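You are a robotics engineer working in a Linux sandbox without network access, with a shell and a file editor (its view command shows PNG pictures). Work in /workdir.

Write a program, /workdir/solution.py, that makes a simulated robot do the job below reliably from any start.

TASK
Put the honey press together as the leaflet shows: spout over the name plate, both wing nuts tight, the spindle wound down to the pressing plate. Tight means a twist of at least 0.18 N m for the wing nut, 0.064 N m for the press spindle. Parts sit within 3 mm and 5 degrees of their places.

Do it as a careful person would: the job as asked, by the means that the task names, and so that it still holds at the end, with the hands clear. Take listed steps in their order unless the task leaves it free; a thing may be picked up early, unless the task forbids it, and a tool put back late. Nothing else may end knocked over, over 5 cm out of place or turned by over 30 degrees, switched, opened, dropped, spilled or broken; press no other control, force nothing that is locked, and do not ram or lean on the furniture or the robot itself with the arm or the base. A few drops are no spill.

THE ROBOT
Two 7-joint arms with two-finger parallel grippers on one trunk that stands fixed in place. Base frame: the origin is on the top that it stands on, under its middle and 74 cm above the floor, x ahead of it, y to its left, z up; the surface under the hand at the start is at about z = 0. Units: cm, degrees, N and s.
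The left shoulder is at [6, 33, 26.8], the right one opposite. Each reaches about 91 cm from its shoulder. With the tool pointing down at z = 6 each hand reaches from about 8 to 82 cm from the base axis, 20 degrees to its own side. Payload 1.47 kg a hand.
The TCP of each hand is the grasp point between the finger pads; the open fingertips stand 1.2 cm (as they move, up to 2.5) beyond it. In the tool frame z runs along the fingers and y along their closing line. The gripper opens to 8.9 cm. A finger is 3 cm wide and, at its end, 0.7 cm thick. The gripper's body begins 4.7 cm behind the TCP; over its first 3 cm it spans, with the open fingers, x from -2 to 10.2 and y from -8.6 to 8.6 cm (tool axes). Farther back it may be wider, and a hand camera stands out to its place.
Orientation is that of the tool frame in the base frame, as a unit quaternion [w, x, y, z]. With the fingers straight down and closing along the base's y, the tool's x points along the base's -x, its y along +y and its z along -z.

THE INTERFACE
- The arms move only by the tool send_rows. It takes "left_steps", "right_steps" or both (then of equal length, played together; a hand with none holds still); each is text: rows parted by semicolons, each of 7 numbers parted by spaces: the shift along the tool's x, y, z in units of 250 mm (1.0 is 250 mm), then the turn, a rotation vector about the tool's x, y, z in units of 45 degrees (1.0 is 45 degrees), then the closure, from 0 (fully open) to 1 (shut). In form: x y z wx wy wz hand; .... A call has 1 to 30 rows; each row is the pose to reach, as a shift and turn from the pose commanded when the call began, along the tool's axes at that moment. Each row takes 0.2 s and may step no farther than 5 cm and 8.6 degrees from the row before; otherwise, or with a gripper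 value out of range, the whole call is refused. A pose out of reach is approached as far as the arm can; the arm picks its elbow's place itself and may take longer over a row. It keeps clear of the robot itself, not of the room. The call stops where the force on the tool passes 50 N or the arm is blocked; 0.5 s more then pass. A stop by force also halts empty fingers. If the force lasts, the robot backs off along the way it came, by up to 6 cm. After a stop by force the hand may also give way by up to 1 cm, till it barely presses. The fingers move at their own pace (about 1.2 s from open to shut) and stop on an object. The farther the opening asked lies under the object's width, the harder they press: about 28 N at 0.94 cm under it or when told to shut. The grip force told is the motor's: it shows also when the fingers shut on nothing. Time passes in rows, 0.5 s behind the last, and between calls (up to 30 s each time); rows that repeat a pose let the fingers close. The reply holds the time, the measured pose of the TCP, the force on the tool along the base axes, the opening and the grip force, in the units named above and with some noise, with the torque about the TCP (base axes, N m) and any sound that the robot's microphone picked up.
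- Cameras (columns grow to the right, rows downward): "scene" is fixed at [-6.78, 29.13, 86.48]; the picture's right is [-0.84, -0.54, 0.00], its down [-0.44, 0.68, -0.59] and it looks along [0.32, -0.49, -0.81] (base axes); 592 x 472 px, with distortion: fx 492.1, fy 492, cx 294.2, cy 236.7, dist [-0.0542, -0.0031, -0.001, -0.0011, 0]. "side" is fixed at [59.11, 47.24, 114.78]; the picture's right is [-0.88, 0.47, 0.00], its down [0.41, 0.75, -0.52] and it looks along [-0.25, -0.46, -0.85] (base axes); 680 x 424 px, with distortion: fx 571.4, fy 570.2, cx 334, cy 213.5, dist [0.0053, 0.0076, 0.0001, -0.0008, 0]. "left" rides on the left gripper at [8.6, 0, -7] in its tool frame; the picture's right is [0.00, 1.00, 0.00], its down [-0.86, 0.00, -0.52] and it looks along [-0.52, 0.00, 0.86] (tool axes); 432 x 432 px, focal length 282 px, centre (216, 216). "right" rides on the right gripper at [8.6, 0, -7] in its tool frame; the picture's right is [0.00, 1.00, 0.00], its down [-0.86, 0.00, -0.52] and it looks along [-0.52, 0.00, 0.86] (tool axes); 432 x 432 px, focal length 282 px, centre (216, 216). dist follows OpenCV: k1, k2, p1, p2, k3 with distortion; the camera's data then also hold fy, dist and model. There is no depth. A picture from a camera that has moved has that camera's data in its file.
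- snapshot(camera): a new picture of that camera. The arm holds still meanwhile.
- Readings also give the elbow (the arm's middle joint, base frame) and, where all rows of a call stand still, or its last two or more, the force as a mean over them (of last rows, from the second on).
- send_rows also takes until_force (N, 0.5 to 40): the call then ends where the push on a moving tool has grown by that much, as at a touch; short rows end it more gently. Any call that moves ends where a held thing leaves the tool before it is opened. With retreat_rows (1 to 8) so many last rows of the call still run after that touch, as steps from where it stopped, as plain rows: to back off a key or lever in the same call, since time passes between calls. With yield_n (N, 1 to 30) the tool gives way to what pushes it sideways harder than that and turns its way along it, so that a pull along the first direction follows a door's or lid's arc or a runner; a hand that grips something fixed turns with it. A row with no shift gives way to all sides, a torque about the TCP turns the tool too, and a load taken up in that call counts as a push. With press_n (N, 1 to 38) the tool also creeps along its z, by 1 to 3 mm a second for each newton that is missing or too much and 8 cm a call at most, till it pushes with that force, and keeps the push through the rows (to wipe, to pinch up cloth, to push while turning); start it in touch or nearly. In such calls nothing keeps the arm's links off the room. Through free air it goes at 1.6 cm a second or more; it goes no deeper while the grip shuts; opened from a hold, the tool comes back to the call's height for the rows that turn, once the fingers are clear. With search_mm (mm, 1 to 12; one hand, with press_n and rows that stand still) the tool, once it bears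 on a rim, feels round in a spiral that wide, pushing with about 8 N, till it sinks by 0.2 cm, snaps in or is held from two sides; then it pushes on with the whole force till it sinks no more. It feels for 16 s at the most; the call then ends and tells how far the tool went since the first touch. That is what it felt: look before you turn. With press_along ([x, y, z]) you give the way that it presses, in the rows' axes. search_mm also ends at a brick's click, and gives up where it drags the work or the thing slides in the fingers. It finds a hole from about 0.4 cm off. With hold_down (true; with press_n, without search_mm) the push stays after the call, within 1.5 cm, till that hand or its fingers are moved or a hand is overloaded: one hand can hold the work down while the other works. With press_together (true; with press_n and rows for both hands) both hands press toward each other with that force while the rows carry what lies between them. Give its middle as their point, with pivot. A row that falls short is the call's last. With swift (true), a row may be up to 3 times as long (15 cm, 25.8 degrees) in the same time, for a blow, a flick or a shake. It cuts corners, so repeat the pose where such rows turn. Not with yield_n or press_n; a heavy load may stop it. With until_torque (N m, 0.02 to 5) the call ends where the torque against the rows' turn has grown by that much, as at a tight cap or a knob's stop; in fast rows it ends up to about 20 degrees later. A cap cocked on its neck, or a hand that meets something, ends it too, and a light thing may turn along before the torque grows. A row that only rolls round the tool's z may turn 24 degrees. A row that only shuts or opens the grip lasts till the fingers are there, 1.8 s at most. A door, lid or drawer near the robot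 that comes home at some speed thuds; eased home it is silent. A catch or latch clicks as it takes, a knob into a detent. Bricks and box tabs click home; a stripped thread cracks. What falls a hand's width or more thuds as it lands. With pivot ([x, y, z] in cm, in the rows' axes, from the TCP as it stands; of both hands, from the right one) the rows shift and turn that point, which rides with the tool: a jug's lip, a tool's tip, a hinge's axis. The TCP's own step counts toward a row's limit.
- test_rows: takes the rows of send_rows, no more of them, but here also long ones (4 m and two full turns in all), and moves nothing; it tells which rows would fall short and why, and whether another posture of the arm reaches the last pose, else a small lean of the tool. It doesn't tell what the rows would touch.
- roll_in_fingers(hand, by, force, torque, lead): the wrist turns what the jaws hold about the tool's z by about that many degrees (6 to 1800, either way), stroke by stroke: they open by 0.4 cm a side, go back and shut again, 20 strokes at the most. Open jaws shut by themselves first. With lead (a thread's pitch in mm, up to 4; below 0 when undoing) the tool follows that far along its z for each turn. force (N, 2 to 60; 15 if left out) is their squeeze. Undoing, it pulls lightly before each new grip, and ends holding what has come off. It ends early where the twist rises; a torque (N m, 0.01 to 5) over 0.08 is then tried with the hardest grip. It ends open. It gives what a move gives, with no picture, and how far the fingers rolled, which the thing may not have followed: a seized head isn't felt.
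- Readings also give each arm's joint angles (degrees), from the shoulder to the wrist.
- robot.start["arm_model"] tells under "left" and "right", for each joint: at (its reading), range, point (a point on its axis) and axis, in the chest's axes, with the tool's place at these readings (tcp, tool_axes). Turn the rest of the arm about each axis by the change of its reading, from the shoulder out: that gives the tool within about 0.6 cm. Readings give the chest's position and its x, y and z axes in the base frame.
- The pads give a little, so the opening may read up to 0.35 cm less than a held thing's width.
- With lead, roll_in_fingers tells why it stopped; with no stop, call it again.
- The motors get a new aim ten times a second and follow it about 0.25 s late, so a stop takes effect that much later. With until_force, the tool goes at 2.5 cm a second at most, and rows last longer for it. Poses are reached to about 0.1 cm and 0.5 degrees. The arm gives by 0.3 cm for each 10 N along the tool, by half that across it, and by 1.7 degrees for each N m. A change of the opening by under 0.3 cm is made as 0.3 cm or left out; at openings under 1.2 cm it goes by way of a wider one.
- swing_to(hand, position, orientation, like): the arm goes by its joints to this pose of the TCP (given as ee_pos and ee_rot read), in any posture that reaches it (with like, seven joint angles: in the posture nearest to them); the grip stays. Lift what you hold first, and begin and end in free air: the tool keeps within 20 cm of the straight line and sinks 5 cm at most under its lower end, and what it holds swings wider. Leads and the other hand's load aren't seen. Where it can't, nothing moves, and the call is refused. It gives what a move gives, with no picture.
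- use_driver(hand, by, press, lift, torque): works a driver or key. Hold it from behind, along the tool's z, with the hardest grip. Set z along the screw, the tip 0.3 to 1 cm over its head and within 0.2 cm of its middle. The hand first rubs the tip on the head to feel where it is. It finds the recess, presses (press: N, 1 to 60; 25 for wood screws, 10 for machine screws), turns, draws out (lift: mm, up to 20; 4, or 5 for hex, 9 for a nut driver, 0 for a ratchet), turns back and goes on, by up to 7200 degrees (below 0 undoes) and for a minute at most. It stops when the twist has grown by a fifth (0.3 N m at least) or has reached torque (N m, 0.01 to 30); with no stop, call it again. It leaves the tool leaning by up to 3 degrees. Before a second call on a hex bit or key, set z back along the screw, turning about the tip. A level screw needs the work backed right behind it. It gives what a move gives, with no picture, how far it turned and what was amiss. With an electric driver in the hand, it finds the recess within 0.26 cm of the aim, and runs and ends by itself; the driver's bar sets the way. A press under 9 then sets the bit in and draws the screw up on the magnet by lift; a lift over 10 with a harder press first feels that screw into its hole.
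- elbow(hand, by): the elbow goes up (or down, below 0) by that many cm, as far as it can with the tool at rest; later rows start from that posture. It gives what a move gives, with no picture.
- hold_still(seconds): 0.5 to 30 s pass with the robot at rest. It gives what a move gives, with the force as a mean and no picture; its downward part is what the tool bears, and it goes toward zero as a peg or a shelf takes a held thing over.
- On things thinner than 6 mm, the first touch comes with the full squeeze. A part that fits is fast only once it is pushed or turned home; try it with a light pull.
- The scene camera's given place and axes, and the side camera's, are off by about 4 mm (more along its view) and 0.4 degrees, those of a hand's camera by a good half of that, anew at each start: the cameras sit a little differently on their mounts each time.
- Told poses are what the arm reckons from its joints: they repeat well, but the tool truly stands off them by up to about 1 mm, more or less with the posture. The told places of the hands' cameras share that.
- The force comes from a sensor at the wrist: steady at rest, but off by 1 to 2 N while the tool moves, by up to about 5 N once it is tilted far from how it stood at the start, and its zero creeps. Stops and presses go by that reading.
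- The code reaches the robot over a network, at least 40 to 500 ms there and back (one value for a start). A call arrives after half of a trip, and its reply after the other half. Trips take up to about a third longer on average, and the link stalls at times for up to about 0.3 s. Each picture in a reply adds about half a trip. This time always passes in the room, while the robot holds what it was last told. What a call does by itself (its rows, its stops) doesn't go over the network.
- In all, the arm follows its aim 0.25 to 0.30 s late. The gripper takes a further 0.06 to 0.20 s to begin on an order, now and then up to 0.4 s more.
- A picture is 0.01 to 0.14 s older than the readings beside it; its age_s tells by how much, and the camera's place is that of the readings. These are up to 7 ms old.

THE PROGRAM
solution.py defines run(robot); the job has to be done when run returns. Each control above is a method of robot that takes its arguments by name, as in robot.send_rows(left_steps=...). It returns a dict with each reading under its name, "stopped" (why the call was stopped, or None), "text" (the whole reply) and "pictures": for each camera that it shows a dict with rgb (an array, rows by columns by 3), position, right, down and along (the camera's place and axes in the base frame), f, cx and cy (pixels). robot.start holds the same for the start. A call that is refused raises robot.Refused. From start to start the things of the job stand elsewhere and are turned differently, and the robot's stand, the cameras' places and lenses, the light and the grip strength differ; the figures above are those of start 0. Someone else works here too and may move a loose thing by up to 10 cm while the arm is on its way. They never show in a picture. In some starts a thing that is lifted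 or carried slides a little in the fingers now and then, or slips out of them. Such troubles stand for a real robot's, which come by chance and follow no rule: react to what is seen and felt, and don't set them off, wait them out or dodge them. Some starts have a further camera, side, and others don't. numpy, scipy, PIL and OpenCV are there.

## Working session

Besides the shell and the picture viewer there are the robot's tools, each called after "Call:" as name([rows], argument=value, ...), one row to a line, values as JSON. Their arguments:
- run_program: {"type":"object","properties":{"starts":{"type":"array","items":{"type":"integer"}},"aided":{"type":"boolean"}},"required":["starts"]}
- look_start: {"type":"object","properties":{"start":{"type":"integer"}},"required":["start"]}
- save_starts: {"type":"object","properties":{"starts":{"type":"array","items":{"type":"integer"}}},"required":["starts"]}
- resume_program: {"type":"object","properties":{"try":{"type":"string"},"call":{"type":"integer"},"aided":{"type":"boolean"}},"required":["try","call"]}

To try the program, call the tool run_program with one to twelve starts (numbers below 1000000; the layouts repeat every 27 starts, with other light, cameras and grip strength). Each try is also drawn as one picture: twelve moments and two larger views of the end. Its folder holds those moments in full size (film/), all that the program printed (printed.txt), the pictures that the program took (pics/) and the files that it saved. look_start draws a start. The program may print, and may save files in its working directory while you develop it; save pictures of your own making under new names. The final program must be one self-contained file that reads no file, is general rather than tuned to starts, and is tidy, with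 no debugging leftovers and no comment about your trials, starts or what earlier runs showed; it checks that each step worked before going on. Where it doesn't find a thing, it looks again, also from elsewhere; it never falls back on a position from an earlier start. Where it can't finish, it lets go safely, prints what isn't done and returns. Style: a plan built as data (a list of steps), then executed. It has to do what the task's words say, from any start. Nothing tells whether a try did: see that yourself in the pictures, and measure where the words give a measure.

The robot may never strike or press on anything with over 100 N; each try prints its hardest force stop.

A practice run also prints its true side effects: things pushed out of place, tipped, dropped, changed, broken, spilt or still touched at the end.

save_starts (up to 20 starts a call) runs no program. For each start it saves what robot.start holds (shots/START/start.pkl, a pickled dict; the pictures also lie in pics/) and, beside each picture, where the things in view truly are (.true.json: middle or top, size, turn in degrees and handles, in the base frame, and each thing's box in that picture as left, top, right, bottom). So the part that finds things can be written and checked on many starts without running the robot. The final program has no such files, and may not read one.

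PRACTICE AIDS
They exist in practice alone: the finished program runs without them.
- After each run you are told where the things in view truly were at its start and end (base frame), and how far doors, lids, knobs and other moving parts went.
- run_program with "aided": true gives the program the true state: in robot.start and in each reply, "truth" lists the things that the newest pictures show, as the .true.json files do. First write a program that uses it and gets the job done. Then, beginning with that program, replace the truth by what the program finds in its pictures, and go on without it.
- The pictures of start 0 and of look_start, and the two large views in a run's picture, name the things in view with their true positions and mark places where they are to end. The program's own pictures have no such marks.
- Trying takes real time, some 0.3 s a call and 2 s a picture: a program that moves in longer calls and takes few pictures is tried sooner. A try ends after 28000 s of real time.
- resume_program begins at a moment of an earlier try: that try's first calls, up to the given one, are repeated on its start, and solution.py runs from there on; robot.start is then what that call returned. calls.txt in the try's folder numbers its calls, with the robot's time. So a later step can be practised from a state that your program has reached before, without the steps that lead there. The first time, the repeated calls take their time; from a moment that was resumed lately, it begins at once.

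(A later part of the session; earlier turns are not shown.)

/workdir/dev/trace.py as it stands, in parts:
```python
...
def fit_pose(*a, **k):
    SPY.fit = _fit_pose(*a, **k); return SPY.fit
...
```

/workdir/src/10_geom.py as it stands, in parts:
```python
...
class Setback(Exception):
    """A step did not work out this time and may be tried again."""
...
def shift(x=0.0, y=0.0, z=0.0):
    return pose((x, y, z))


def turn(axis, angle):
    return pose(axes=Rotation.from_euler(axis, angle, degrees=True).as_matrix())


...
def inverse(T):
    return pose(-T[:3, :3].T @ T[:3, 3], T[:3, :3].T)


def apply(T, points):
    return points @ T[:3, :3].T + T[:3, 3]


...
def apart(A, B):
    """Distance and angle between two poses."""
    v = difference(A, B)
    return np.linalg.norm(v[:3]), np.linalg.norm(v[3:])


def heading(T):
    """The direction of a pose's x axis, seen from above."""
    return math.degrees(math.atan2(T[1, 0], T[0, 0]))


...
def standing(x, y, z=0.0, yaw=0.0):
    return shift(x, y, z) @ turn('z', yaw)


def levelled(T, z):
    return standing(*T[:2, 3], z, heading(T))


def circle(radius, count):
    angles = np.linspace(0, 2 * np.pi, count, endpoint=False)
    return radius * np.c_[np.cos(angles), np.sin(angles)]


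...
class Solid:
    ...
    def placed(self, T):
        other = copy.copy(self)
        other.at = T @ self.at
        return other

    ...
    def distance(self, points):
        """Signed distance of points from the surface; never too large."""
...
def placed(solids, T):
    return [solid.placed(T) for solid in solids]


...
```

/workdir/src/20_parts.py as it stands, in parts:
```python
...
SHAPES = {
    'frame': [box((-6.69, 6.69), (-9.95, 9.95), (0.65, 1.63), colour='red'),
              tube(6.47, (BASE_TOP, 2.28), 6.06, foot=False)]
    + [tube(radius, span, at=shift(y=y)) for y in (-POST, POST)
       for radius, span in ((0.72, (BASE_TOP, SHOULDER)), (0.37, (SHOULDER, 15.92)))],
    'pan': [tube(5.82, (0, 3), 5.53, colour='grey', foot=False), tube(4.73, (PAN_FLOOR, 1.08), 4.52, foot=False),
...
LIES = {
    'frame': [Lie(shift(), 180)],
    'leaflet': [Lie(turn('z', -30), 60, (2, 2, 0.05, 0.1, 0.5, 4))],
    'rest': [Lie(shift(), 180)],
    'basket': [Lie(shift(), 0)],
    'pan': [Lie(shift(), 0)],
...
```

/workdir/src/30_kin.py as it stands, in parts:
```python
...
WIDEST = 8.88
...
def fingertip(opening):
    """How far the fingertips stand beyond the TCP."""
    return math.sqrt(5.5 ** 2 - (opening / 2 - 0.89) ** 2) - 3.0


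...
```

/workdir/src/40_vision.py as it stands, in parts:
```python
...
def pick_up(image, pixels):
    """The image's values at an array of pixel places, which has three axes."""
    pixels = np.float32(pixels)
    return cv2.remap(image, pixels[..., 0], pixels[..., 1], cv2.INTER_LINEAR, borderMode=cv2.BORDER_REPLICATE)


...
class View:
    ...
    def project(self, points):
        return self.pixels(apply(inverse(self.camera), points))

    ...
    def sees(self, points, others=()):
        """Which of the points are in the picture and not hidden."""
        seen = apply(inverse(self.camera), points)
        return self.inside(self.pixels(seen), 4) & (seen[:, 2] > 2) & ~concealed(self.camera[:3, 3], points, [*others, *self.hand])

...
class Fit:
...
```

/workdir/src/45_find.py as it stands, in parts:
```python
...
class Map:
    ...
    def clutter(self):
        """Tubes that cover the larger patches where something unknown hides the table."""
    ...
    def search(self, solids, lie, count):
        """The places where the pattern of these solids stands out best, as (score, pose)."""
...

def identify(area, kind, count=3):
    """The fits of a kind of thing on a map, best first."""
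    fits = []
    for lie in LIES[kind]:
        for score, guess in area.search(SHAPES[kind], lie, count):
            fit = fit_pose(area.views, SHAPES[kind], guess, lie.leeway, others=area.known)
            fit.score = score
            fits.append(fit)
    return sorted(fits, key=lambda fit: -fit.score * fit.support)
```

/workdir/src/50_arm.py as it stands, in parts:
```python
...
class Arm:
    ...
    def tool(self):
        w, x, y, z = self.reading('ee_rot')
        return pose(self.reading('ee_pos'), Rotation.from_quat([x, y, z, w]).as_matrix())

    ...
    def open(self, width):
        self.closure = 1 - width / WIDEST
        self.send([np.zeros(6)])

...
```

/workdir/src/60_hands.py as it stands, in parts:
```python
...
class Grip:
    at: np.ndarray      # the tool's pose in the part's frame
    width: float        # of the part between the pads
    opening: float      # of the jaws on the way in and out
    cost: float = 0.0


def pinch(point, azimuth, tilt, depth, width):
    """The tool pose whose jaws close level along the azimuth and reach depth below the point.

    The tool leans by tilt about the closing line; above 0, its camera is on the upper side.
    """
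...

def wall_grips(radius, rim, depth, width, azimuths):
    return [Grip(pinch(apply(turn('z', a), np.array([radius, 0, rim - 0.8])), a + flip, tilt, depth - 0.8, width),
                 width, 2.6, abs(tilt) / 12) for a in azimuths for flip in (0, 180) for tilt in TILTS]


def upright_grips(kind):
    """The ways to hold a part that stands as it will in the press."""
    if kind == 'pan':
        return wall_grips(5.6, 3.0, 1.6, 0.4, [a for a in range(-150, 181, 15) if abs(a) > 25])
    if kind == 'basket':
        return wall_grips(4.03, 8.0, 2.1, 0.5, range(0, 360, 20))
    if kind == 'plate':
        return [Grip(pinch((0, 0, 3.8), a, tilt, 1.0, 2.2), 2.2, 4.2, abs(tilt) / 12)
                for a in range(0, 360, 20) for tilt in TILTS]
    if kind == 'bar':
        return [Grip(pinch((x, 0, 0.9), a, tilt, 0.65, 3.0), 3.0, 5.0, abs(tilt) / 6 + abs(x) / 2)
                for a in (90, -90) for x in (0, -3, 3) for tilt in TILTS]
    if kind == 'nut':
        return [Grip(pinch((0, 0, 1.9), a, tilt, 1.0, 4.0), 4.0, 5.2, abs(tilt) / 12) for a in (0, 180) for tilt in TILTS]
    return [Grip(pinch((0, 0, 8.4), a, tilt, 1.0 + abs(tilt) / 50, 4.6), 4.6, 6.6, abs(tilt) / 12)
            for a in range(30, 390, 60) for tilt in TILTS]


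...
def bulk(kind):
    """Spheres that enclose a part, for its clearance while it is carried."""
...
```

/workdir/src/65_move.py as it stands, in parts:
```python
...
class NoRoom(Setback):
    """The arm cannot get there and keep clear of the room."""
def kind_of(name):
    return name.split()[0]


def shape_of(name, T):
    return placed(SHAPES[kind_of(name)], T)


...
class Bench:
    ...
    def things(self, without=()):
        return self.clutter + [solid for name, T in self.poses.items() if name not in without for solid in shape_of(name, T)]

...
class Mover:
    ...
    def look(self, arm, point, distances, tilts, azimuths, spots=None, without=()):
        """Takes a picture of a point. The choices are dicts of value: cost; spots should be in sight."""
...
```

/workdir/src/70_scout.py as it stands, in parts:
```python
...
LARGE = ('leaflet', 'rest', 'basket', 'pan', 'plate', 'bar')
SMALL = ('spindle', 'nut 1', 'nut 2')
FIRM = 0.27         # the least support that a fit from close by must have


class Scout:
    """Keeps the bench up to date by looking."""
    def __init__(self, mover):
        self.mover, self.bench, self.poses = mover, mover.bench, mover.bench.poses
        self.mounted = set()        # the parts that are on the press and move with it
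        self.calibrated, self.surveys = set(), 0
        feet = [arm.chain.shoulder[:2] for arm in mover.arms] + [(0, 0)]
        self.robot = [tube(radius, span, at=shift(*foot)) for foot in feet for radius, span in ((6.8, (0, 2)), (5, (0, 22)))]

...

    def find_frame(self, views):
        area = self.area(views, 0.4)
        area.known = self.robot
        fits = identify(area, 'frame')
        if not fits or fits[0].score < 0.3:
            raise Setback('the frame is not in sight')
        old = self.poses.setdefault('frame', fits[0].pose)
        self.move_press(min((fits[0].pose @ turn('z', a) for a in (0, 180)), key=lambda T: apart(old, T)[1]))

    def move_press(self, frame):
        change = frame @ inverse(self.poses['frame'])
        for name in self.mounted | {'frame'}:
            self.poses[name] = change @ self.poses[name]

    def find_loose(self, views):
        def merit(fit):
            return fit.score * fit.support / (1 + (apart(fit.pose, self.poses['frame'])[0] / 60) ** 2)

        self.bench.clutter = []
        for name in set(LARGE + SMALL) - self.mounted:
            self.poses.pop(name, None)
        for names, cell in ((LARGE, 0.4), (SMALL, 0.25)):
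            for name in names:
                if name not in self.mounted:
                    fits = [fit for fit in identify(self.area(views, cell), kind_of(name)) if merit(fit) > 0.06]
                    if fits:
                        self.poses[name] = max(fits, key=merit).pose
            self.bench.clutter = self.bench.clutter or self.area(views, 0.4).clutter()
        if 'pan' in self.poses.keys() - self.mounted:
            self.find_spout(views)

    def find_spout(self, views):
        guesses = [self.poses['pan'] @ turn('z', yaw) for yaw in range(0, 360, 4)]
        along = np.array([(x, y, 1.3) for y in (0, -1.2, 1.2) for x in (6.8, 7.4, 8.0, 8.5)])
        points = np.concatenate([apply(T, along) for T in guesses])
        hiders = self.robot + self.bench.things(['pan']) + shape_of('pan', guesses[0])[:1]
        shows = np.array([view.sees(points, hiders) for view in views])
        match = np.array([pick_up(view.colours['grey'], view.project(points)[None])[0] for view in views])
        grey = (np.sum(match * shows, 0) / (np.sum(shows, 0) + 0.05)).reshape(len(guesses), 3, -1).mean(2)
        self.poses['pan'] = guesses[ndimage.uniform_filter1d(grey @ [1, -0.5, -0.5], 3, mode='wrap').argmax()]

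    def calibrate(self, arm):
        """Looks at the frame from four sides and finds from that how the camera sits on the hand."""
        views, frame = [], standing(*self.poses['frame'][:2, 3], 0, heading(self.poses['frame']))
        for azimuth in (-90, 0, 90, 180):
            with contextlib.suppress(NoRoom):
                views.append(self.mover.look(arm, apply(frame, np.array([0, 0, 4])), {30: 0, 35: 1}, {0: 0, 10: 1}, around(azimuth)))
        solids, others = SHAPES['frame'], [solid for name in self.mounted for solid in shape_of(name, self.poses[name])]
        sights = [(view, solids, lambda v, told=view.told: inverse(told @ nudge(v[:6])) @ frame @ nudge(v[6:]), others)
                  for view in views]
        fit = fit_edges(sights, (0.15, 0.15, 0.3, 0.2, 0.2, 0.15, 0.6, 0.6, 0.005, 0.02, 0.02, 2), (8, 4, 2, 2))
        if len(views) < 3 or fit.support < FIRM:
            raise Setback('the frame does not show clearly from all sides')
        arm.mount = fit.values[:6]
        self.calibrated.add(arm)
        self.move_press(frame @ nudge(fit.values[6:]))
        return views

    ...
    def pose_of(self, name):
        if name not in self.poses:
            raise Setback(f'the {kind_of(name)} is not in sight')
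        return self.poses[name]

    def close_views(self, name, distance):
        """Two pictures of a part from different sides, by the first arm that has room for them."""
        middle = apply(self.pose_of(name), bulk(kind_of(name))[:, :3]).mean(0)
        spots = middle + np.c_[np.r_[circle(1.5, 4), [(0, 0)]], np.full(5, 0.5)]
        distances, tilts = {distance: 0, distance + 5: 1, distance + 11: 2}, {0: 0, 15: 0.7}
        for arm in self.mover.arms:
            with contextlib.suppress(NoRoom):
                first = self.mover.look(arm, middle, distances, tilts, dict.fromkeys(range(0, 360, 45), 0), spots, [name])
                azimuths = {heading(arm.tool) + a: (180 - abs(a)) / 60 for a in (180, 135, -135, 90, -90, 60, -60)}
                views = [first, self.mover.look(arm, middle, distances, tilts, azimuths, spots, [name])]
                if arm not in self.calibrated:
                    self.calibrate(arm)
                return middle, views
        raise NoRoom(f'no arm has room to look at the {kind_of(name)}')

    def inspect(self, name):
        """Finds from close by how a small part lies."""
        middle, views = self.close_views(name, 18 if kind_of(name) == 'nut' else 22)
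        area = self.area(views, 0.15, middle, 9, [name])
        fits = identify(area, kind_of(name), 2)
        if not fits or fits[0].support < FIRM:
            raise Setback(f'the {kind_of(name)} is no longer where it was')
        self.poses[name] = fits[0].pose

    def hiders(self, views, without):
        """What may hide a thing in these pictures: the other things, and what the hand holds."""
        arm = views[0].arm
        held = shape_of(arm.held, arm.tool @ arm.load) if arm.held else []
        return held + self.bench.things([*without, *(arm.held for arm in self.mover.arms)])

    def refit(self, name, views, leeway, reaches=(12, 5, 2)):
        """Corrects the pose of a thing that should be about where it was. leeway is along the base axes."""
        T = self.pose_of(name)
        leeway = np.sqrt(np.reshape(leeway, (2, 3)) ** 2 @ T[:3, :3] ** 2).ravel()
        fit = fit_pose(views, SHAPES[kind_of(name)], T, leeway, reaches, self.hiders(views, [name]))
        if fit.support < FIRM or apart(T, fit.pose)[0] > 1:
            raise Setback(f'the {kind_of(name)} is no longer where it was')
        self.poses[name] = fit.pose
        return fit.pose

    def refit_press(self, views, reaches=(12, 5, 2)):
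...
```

View /workdir/start0/pics/000_scene.png

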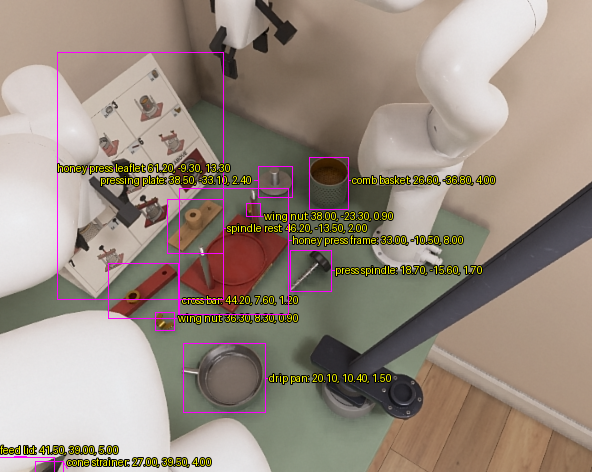

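```bash
cd /workdir && cat tools/fake.py tools/dry.sh tools/dv.py tools/pk.py tools/show.py tools/lay.py; ls runs; ls runs/015* | head -30; cat tmp/c.py
```

```text
# kinematic dry run of the whole job on a layout (no vision, no contact)
exec(open('/workdir/tools/lay.py').read())
import time
class Fake:
    class Refused(Exception): pass
    def __init__(s,st):
        s.start=pickle.load(open(f'/workdir/shots/{st}/start.pkl','rb')); s.r={k:v for k,v in s.start.items() if k.startswith(('left_','right_'))}; s.n=0; s.job=None; s.worst=9; s.swings=0
    def arm(s,side): return s.job.mover.arms[side=='left']
    def setq(s,side,q):
        T=s.arm(side).chain.frames(q)[0,7]; x,y,z,w=Rotation.from_matrix(T[:3,:3]).as_quat()
        s.r.update({side+'_joint angles':list(q),side+'_ee_pos':list(T[:3,3]),side+'_ee_rot':[w,x,y,z]})
    def reply(s): s.n+=1; return dict(s.r,stopped=None)
    def watch(s,side,q):
        a=s.arm(side); B=a.chain.body(q,s.r[side+'_gripper_width']); B=B[len(a.chain.spheres[0]):]
        g=room_gap(B[None,:,:3],B[:,3],s.true.solids()[1:3]+shape_of('leaflet',s.true.poses['leaflet'])+s.true.clutter)[0]
        if g<s.worst and s.n>6: s.worst=g; s.where=s.step+side[0]+str(s.n)
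    def send_rows(s,**kw):
        side='left' if 'left_steps' in kw else 'right'; a=s.arm(side); q=a.joints[None]; T0=a.tool; prev=T0
        for row in kw[side+'_steps'].split(';'):
            v=np.array(row.split(),float); T=T0@nudge(np.r_[v[:3]*25,v[3:6]*45]); d,an=apart(prev,T); prev=T
            assert d<=5 and (an<=8.6 or (an<=24 and not v[:5].any())),(d,an)
            q,miss=a.chain.track(q,T[None],3); q=np.clip(q,*a.chain.limits); s.watch(side,q[0])
        s.setq(side,q[0]); w=WIDEST*(1-v[6]); s.r[side+'_gripper_width']=w if w>0.01 else s.width
        return s.reply()
    def swing_to(s,hand,like,**kw):
        for q in np.linspace(s.arm(hand).joints,like,12): s.watch(hand,q)
        s.setq(hand,np.array(like)); s.swings+=1; return s.reply()
    def hold_still(s,**kw): return s.reply()
class V:
    def __init__(s,arm): s.arm=arm
Arm.picture=lambda s: V(s)
Scout.refit=lambda s,name,*a,**k: s.poses[name]
Scout.refit_press=Scout.in_hand=lambda s,*a,**k: None
Scout.inspect=lambda s,name: s.close_views(name,18 if kind_of(name)=='nut' else 22)
def insert(s,arm,yaw,search):
    arm.move(s.place_of(arm.held,yaw)@inverse(arm.load))
    if SEATS[arm.held].thread: arm.orbit((arm.tool@arm.load)[:3,3],FIRST_TURN,0,5)
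    return True
Job.insert=insert
def wind(s,name):
    arm,last=s.reach_round(name); T=s.poses[name]; arm.orbit(T[:3,3],wrap(heading(T)-last-90)+90,0); arm.roll(-180); T[2,3]=SEATS[name].thread.end; s.mover.rise(arm); s.scout.close_views(name,20)
Job.wind=wind
_clasp=Job.clasp
def clasp(s,arm,name,grip):
    arm.robot.width=grip.width; arm.robot.out.append('%s%s%d'%(name[0]+name[-1],arm.side[0].upper(),180-lean(arm.tool))+('(w%.1f)'%grip.width if name in SMALL and grip.width<3.9 else '')); _clasp(s,arm,name,grip)
Job.clasp=clasp
def put_down(s,arm,places):
    route=s.mover.go(arm,s.ways_down(places,arm.load),(arm.opening,arm.grip.opening)); arm.move(route.corners[-1]); n=arm.held; s.let_go(arm); T=s.poses[n]; arm.robot.out.append('ASIDE%.0f'%lean(T))
    if lean(T)<30: s.poses[n]=standing(*T[:2,3],0,heading(T))
Job.put_down=put_down
def dry(st,verbose=False):
    r=Fake(st); job=r.job=Job(r); r.true,_=layout(st); r.out=[]; t0=time.time(); r.step='prepare'
    for a in job.mover.arms: r.setq(a.side,a.joints); a.rest()
    try:
        for a in job.mover.arms: a.move(shift(z=max(0,38-a.tool[2,3]))@a.tool)
        arm=job.mover.arms[0]; n=0
        for x,y,az in STATIONS:
            with contextlib.suppress(NoRoom):
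                job.mover.look(arm,(x,max(y,job.bench.corner[1]+15),0),{52:0,46:1},{24:0,12:.7},around(az)); n+=1
                job.bench.corner=r.true.corner.copy()
        job.poses['frame']=F=r.true.poses['frame']
        for az in (-90,0,90,180):
            with contextlib.suppress(NoRoom): job.mover.look(arm,apply(F,np.array([0,0,4])),{30:0,35:1},{0:0,10:1},around(az)); n+=10
        r.out+=['views%d'%n]*(n<46); job.poses.update({k:v.copy() for k,v in r.true.poses.items()}); job.bench.clutter=r.true.clutter; job.scout.calibrated=set(job.mover.arms)
        for step in PLAN[1:]:
            r.step=step.title; t1=time.time(); r.out+=['|']*(step.parts==('pan',))
            getattr(job,step.action.__name__)(*step.parts)
            if verbose: print(step.title,'%.1fs'%(time.time()-t1),r.n,arm.joints)
    except Setback as e: r.out.append('FAIL %s: %s'%(r.step,e))
    print(st,'%.0fs calls %d swings %d gap %.1f(%s)'%(time.time()-t0,r.n,r.swings,r.worst,r.where[-12:]),' '.join(r.out),flush=True)
    return job
if __name__=='__main__':
    for st in map(int,sys.argv[1:]): dry(st,'QUIET' not in os.environ)
def why(job,name,grips):
    T=job.poses[name]; high=lifted(T,bulk(kind_of(name)),job.bench.travel_height()); print(name,T[:3,3],'lean %.0f roll %.0f axis %.0f'%(lean(T),np.degrees(np.arcsin(T[2,0])),heading(T@turn('y',-90))))
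    for g in grips:
        op=(g.opening,g.width); tools=sampled([[high@g.at,T@g.at]],1)[0]; out=[]
        for arm in job.mover.arms:
            room=job.mover.room(arm,op,[name]); gap=room.hand_gap(tools)
            if arm.side=='right':
                S={'table':room.solids[:1],'wall':room.solids[1:3],'clutter':job.bench.clutter,**{n:shape_of(n,P) for n,P in job.poses.items() if n!=name}}
                d={(n,w):room_gap(carried(tools,sp),sp[:,3],s).min() for n,s in S.items() for w,sp in (('body',room.body),('fing',room.fingers))}
                out.append('tilt %.0f w%.1f gap %.2f '%(180-lean(T@g.at),g.width,gap.min())+' '.join('%s/%s %.2f'%(*k,v) for k,v in d.items() if v<(.7 if k[1]=='body' else .08)))
            if gap.min()>=0:
                q,miss=arm.chain.track(arm.chain.random_postures(200),np.tile(T@g.at,(200,1,1)),30,1e-2); q=wrap(q); c=arm.chain.clearance(q,room); k=np.argmax(c-100*miss)
                out.append('%s ik %.1f n%d plan %d'%(arm.side[0],c[k]-100*miss[k],np.sum((c>0)&(miss<.1)),len(job.mover.plan(arm,[Route([high@g.at,T@g.at])],op,[name]))))
        print('  ',' | '.join(out))
#!/bin/bash
cd /workdir; export OMP_NUM_THREADS=1
L=("$@"); [ ${#L[@]} -eq 0 ] && L=($(seq 0 26))
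A=(); B=(); for i in "${!L[@]}"; do if ((i%2)); then B+=(${L[$i]}); else A+=(${L[$i]}); fi; done
(QUIET=1 timeout 1500 python3 tools/fake.py "${A[@]}" > tmp/d1.txt 2>&1 & QUIET=1 timeout 1500 python3 tools/fake.py "${B[@]}" > tmp/d2.txt 2>&1; wait); sort -n tmp/d1.txt tmp/d2.txt | cut -c1-230
import glob,json,sys,os
os.chdir('/workdir'); sys.path.insert(0,'/workdir/tools')
exec(''.join(open(f).read() for f in sorted(glob.glob('/workdir/src/*.py')))+open('/workdir/dev/aid.py').read())
from pk import load,bgr
from mont import mont
class FakeArm:
    def __init__(s,side): s.side=side; s.mount=np.zeros(6); s.opening=8.88
def views(run,pat='s*'):
    arms={n:FakeArm(n) for n in('left','right')}; V=[]
    for d in load(run,pat):
        if d['cam'] in arms:
            a=arms[d['cam']]; a.opening=d['reply'].get(d['cam']+'_gripper_width',8.88)
            v=View(d['pic'],a); v.tag=d['tag']; v.d=d; v.n=int(os.path.basename(d['file'])[1:].split('_')[0]); V.append(v)
    return V
def overlay(v,items,size=600,pad=12,crop=True):
    px=[v.outline(s,inverse(v.camera)@T,step=3)[1] for s,T in items]
    A=np.concatenate(px) if px else []
    if crop and len(A): c=(A.min(0)+A.max(0))/2; h=(A.max(0)-A.min(0)).max()/2+pad
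    else: c=v.middle; h=216
    k=size/(2*h); M=np.array([[k,0,size/2-k*c[0]],[0,k,size/2-k*c[1]]])
    im=cv2.warpAffine(np.uint8(v.rgb[...,::-1]),M,(size,size),flags=cv2.INTER_CUBIC)
    for j,P in enumerate(px):
        for p in P@M[:,:2].T+M[:,2]: cv2.circle(im,(int(p[0]*16),int(p[1]*16)),14,[(255,0,0),(255,0,255),(0,255,0)][j%3],-1,cv2.LINE_AA,4)
    return im
def truth(st):
    th={}
    for f in glob.glob(f'shots/{st}/pics/*.true.json'):
        for t in json.load(open(f))['things']: th[(t['name'],tuple(t['centre']))]=t
    return list(th.values())
RUNS=sorted(os.path.basename(r) for r in glob.glob('runs/01[23]_*'))
import pickle,glob,cv2,numpy as np,sys
sys.path.insert(0,'/workdir/tools')
from mont import mont
def load(run,pat='s*'):
    return [dict(pickle.load(open(f,'rb')),file=f) for f in sorted(glob.glob(f'/workdir/runs/{run}/{pat}.pkl') or glob.glob(f'/workdir/runs/{run}*/{pat}.pkl'))]
def bgr(d): return np.ascontiguousarray(np.asarray(d['pic']['rgb'])[...,::-1])
exec(open('/workdir/tools/dv.py').read())
def show(run,ns,out='tmp/m.png',size=432,cols=3,over=True):
    ims=[]
    for n in ns:
        v=views(run,'s%04d*'%n)[0]; e=v.d['extra']; v.arm.mount=e['mount']; items=[]
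        if over:
            if e['held']: items.append((SHAPES[kind_of(e['held'])],v.tool@e['load']))
            items+=[(SHAPES[kind_of(k)],T) for k,T in e['poses'].items() if k!=e['held'] and k!='leaflet']
        im=overlay(v,items,size,crop=False); cv2.putText(im,str(n),(5,20),0,.6,(255,255,255),2); ims.append(im)
    while len(ims)%cols: ims.append(0*ims[0])
    cv2.imwrite(out,np.vstack([np.hstack(ims[i:i+cols]) for i in range(0,len(ims),cols)]))
if __name__=='__main__':
    show(sys.argv[1],[int(a) for a in sys.argv[2:] if a!='-'],over='-' not in sys.argv)
# offline layouts for the planner
exec(open('/workdir/tools/dv.py').read())
import pickle
class NoRobot:
    class Refused(Exception): pass
    def __init__(s,st): s.start=pickle.load(open(f'/workdir/shots/{st}/start.pkl','rb'))
def layout(st):
    b=Bench(); W=true_world(truth(st))
    for k,L in W.items():
        for i,T in enumerate(L): b.poses[k if k!='nut' else f'nut {i+1}']=T
    b.poses.update({n:T for (k,n),T in pickle.load(open('/workdir/tmp/fitted.pkl','rb')).items() if k==st})
    x,y=b.poses['frame'][:2,3]
    b.corner=np.array([x+39.5,y-37.5])
    b.clutter=[tube(t['size'][0]/2,(0,t['size'][2]),at=shift(*t['centre'][:2])) for t in truth(st) if t['name'] not in NAMES]
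    m=Mover(NoRobot(st),b)
    return b,m
def setq(arm,q):
    T=arm.chain.frames(np.array(q,float))[0,7]; x,y,z,w=Rotation.from_matrix(T[:3,:3]).as_quat()
    arm.readings.update({arm.side+'_joint angles':list(q),arm.side+'_ee_pos':list(T[:3,3]),arm.side+'_ee_rot':[w,x,y,z]})
003_start0
004_start0
005_start0
006_start1
007_start1
008_start1
009_start1
010_start1
011_start1
012_start27
012_start29
012_start32
013_start30
013_start31
013_start34
013_start35
013_start36
013_start37
013_start39
013_start41
013_start44
013_start47
013_start51
013_start52
014_start1
014_start11
014_start2
014_start8
015_start1
015_start11
015_start2
015_start28
015_start38
015_start8
runs/015_start1:
calls.txt
film
film.png
log.txt
pics
printed.txt
s0009_survey.pkl
s0014_survey.pkl
s0019_survey.pkl
s0024_survey.pkl
s0029_survey.pkl
s0034_survey.pkl
s0039_calibrate.pkl
s0044_calibrate.pkl
s0049_calibrate.pkl
s0054_calibrate.pkl
s0059_name_plate.pkl
s0065_name_plate.pkl
s0126_name_plate.pkl
s0130_name_plate.pkl
s0135_name_plate.pkl
s0137_name_plate.pkl
s0139_name_plate.pkl
s0141_name_plate.pkl
s0145_name_plate.pkl
s0149_name_plate.pkl
s0154_name_plate.pkl
s0156_name_plate.pkl
s0158_name_plate.pkl
exec(open('/workdir/tools/dv.py').read())
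import time
for run in ('014_start8','014_start11','014_start2'):
  for v in views(run,'s0[1-3]*'):
    e=v.d['extra']
    if e['held']!='pan': continue
    v.arm.mount=e['mount']; t=[t for t in v.d['reply']['truth'] if t['name']=='drip pan'][0]
    if run=='014_start8' and 214<v.n<300: continue
    w=v.d['reply']['right_gripper_width']; pads=shift(z=fingertip(w)-.7); solids=shape_of('pan',inverse(pads)@e['load']); down=-v.tool[2,:3]; out=[]; t0=time.time()
    for slide in (0,.5):
        for a in (0,6,-6,14,-14):
            f=fit_pose([v],solids,pads@shift(*slide*down)@turn('y',a),(0.2, 0.05, 0.2, 2, 4, 3),(12,5,2),held=True); P=v.tool@f.pose@inverse(pads)@e['load']
            out.append((f.support,slide,a,apply(P,np.array([1.5,0,1.5]))-t['centre'],lean(P),difference(pads,f.pose)))
    print(run,v.n,'true tilt',t['tilt'],'%.1fs'%(time.time()-t0))
    for o in [out[0]]+sorted(out,key=lambda o:-o[0])[:2]: print('    %.2f %s %s err %s lean %.1f %s'%o)
```

```bash
cd /workdir && mkdir -p bak/src2 && cp src/*.py bak/src2/ && python3 - <<'EOF'
import re
def sub(f, a, b, n=1):
    s = open(f).read(); assert s.count(a) >= 1, (f, a[:50]); open(f, 'w').write(s.replace(a, b) if n == 0 else s.replace(a, b, n))
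f = 'src/60_hands.py'
sub(f, """    cost: float = 0.0

""", """    cost: float = 0.0
    beside: float = 0.0  # how far along its x the hand comes down before it slides to the grip

    def entry(self, T):
        return T @ self.at @ shift(self.beside)

""")
sub(f, "def wall_grips(radius, rim, depth, width, azimuths):", "def wall_grips(radius, rim, depth, width, azimuths, cost):")
sub(f, "width, 2.6, abs(tilt) / 12) for a in azimuths", "width, 2.6, cost + abs(tilt) / 12) for a in azimuths")
sub(f, "if abs(a) > 25])", "if abs(a) > 25], 0)")
sub(f, "        return wall_grips(4.03, 8.0, 2.1, 0.5, range(0, 360, 20))\n",
"""        return [Grip(pinch((0, 0, 5.8), a, tilt, 1.0, 8.6), 8.6, WIDEST, abs(tilt) / 12, beside)
                for a in range(0, 360, 20) for tilt in TILTS for beside in (3.2, -3.2)] \\
            + wall_grips(4.03, 8.0, 2.1, 0.5, range(0, 360, 20), 5)
""")
sub(f, "abs(tilt) / 6 + abs(x) / 2)", "abs(tilt) / 6 + 2 * abs(x))")
f = 'src/45_find.py'
s = open(f).read()
s = s[:s.index('def identify')] + '''def turned_to_spout(area, T):
    """The pan's pose, turned to where its spout shows."""
    guesses = [T @ turn('z', yaw) for yaw in range(0, 360, 4)]
    along = np.array([(x, y, 1.3) for y in (0, -1.2, 1.2) for x in (6.8, 7.4, 8.0, 8.5)])
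    points = np.concatenate([apply(guess, along) for guess in guesses])
    shows = np.array([view.sees(points, area.known + [SHAPES['pan'][0].placed(T)]) for view in area.views])
    match = np.array([pick_up(view.colours['grey'], view.project(points)[None])[0] for view in area.views])
    grey = (np.sum(match * shows, 0) / (np.sum(shows, 0) + 0.05)).reshape(len(guesses), 3, -1).mean(2)
    return guesses[ndimage.uniform_filter1d(grey @ [1, -0.5, -0.5], 3, mode='wrap').argmax()]


def identify(area, kind, count=3):
    """The fits of a kind of thing on a map, best first."""
    fits = []
    for lie in LIES[kind]:
        for score, guess in area.search(SHAPES[kind], lie, count):
            fit = fit_pose(area.views, SHAPES[kind], guess, lie.leeway, others=area.known)
            if kind == 'pan':
                fit = fit_pose(area.views, SHAPES[kind], turned_to_spout(area, fit.pose), lie.leeway, others=area.known)
            fit.score = score
            fits.append(fit)
    return sorted(fits, key=lambda fit: -fit.score * fit.support)


def propped(kind, T):
    """Poses near T in which a part leans one way or another, as when it rests on something."""
    corners = np.concatenate([solid.corners for solid in placed(SHAPES[kind], T)])
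    middle, poses = corners.mean(0), []
    for azimuth, angle in itertools.product(range(0, 360, 45), (9, 20)):
        tip = shift(*middle) @ turn('z', azimuth) @ turn('x', angle) @ turn('z', -azimuth) @ shift(*-middle)
        poses.append(shift(z=corners[:, 2].min() - apply(tip, corners)[:, 2].min()) @ tip @ T)
    return poses


def overlaps(kind, T, solids):
    """Whether a part at T would take up much the same room as other solids."""
    corners = [solid.corners for solid in placed(SHAPES[kind], T)]
    points = np.concatenate([0.75 * c + 0.25 * c.mean(0) for c in corners])
    return np.mean(np.min([solid.distance(points) for solid in solids], 0) < 0.15) > 0.4
'''
open(f, 'w').write(s)

f = 'src/70_scout.py'
s = open(f).read()
a, b = s.index('    def find_frame'), s.index('    def calibrate')
s = s[:a] + '''    def find_frame(self, views):
        area = self.area(views, 0.4)
        area.known = self.robot
        fits = identify(area, 'frame')
        if not fits or fits[0].score < 0.3:
            raise Setback('the frame is not in sight')
        old = self.poses.setdefault('frame', fits[0].pose)
        new = min((fits[0].pose @ turn('z', a) for a in (0, 180)), key=lambda T: apart(old, T)[1])
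        if apart(old, new)[0] > 0.5 or apart(old, new)[1] > 2:
            self.move_press(new)
            self.calibrated.clear()

    def move_press(self, frame):
        change = levelled(frame, 0) @ inverse(self.poses['frame'])
        for name in self.mounted | {'frame'}:
            self.poses[name] = change @ self.poses[name]

    def find_loose(self, views):
        self.bench.clutter = []
        for name in set(LARGE + SMALL) - self.mounted:
            self.poses.pop(name, None)
        for name, (T, looks) in self.offered.items():
            if looks and name not in self.mounted:
                self.poses[name] = self.poses['frame'] @ T
        for names, cell in ((LARGE, 0.4), (SMALL, 0.25)):
            for name in names:
                if name not in self.poses:
                    self.find(name, self.area(views, cell))
            self.bench.clutter = self.bench.clutter or self.area(views, 0.4).clutter()

    def find(self, name, area):
        """Takes the likeliest place for a thing; less likely are those where a close look has failed."""
        def merit(fit):
            return fit.score * fit.support / (1 + (apart(fit.pose, self.poses['frame'])[0] / 60) ** 2)

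        def doubt(fit):
            return sum(other == kind and apart(T, fit.pose)[0] < 3 for other, T in self.refuted)

        kind = kind_of(name)
        fits = [fit for fit in identify(area, kind, 4) if merit(fit) > 0.06 and not overlaps(kind, fit.pose, area.known)]
        if fits:
            self.poses[name] = max(fits, key=lambda fit: merit(fit) * 0.3 ** doubt(fit)).pose

''' + s[b:]
s = s.replace("""        self.calibrated, self.surveys = set(), 0
""", """        self.offered = {}           # for parts brought to the press: where, and how often to look there
        self.refuted = []           # kinds and poses that a close look did not bear out
        self.calibrated, self.surveys = set(), 0
""")
s = s.replace("FIRM = 0.27         # the least support that a fit from close by must have\n",
"""FIRM = 0.27         # the least support that a fit from close by must have
GOOD = 0.42         # with this much, no other fit is looked for
FEW = 50            # fewer edge points than this tell too little
""")
s = s.replace("views, frame = [], standing(*self.poses['frame'][:2, 3], 0, heading(self.poses['frame']))", "views, frame = [], levelled(self.poses['frame'], 0)")
a = s.index('    def close_views')
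s = s[:a] + '''    def close_views(self, name, distance):
        """Two pictures of a part from different sides, by the first arm that has room for them."""
        middle = apply(self.pose_of(name), bulk(kind_of(name))[:, :3]).mean(0)
        spots = middle + np.c_[np.r_[circle(1.5, 4), [(0, 0)]], np.full(5, 0.5)]
        distances, tilts = {distance: 0, distance + 5: 1, distance + 11: 2}, {0: 0, 15: 0.7}
        for arm in self.mover.arms:
            with contextlib.suppress(NoRoom):
                first = self.mover.look(arm, middle, distances, tilts, dict.fromkeys(range(0, 360, 45), 0), spots, [name])
                azimuths = {heading(arm.tool) + a: (180 - abs(a)) / 60 for a in (180, 135, -135, 90, -90, 60, -60)}
                views = [first, self.mover.look(arm, middle, distances, tilts, azimuths, spots, [name])]
                if arm not in self.calibrated:
                    self.calibrate(arm)
                return middle, views
        raise NoRoom(f'no arm has room to look at the {kind_of(name)}')

    def inspect(self, name):
        """Finds from close by how a part lies. Gives the pictures."""
        kind, T = kind_of(name), self.pose_of(name)
        middle, views = self.close_views(name, NEAR[kind])
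        area = self.area(views, 0.15 if name in SMALL else 0.3, middle, 9 if name in SMALL else 18, [name])

        def best(fits):
            fits = [fit for fit in fits if fit.count > FEW and not overlaps(kind, fit.pose, area.known)]
            return max(fits, key=lambda fit: fit.support, default=Fit(None, 0, 0, T))

        def refine(guess, leeway):
            return fit_pose(views, SHAPES[kind], guess, leeway, (12, 5, 2), area.known)

        fit = best([refine(T, (0.25, 0.25, 0.2, 1.5, 1.5, 6))])
        if name not in self.offered or fit.support < GOOD:
            fit = best([fit, *identify(area, kind, 2)])
        if fit.support < GOOD:
            other = best([refine(guess, (0.6, 0.6, 0.6, 5, 5, 6)) for guess in propped(kind, fit.pose)])
            fit = other if other.support > fit.support + 0.04 else fit
        if fit.support < FIRM:
            self.refuted.append((kind, T))
            if name in self.offered:
                self.offered[name][1] -= self.offered[name][1] > 0
            raise Setback(f'the {kind} is no longer where it was')
        self.poses[name] = fit.pose
        return views

    def hiders(self, views, without):
        """What may hide a thing in these pictures: the other things, and what the hand holds."""
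        arm = views[0].arm
        held = shape_of(arm.held, arm.tool @ arm.load) if arm.held else []
        return held + self.bench.things([*without, *(arm.held for arm in self.mover.arms)])

    def refit(self, name, views, leeway):
        """Corrects the pose of a thing that should be about where it was. leeway is along the base axes."""
        T = self.pose_of(name)
        leeway = np.sqrt(np.reshape(leeway, (2, 3)) ** 2 @ T[:3, :3] ** 2).ravel()
        fit = fit_pose(views, SHAPES[kind_of(name)], T, leeway, (12, 5, 2), self.hiders(views, [name]))
        if fit.support < FIRM or apart(T, fit.pose)[0] > 1:
            raise Setback(f'the {kind_of(name)} is no longer where it was')
        self.poses[name] = fit.pose
        return fit.pose

    def see_press(self, views, leeway, singly=None):
        """The poses of the frame and of all that is on it, as these pictures show them.

        They are fitted as one body, and then the part named by singly on its own.
        """
        names, T = self.mounted | {'frame'}, self.poses['frame']
        solids = [solid for name in sorted(names) for solid in shape_of(name, inverse(T) @ self.poses[name])]
        fit = fit_pose(views, solids, T, (leeway, leeway, 0.08, 0.12, 0.12, 4 * leeway), (12, 5, 2), self.hiders(views, names))
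        firm = fit.support >= FIRM and apart(T, fit.pose)[0] < 1
        if not firm and fit.count > 2 * FEW:
            raise Setback('the frame is no longer where it was')
        seen = {name: (fit.pose if firm else T) @ inverse(T) @ self.poses[name] for name in names}
        if singly:
            fit = fit_pose(views, SHAPES[singly], seen[singly], (0.06, 0.06, 0.02, 0.05, 0.05, 0.3), (3, 2),
                           self.hiders(views, [singly]))
            if fit.support >= FIRM and fit.count > FEW:
                seen[singly] = fit.pose
        return seen

    def in_hand(self, arm, view):
        """Finds how the held part sits in the fingers, even if it has slid in them."""
        pads, down = shift(z=fingertip(arm.opening) - 0.7), -arm.tool[2, :3]
        guesses = [(inverse(arm.grip.at), 0.03), (arm.load, 0.015)] \\
            + [(shift(*slide * down) @ pads @ turn('y', angle) @ inverse(pads) @ arm.load, 0)
               for slide in (0, 0.5) for angle in (0, 6, -6, 14, -14) if slide or angle]
        fits, others = [], self.bench.things([arm.held])
        for load, favour in guesses:
            fit = fit_pose([view], shape_of(arm.held, inverse(pads) @ load), pads, (0.18, 0.05, 0.18, 1.5, 4, 2.5),
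                           (12, 5, 2), others, held=True)
            fits.append((fit.support + favour, fit.support, fit.pose @ inverse(pads) @ load))
        _, support, load = max(fits, key=lambda fit: fit[0])
        if support < FIRM:
            raise Setback(f'the {kind_of(arm.held)} does not sit in the fingers as it should')
        arm.load = load
'''
s = s.replace("SMALL = ('spindle', 'nut 1', 'nut 2')\n", "SMALL = ('spindle', 'nut 1', 'nut 2')\nNEAR = {'pan': 25, 'basket': 24, 'plate': 22, 'bar': 25, 'nut': 18, 'spindle': 22}     # distances for a close look\n")
open(f, 'w').write(s)
EOF
```

```text
(no output)
```

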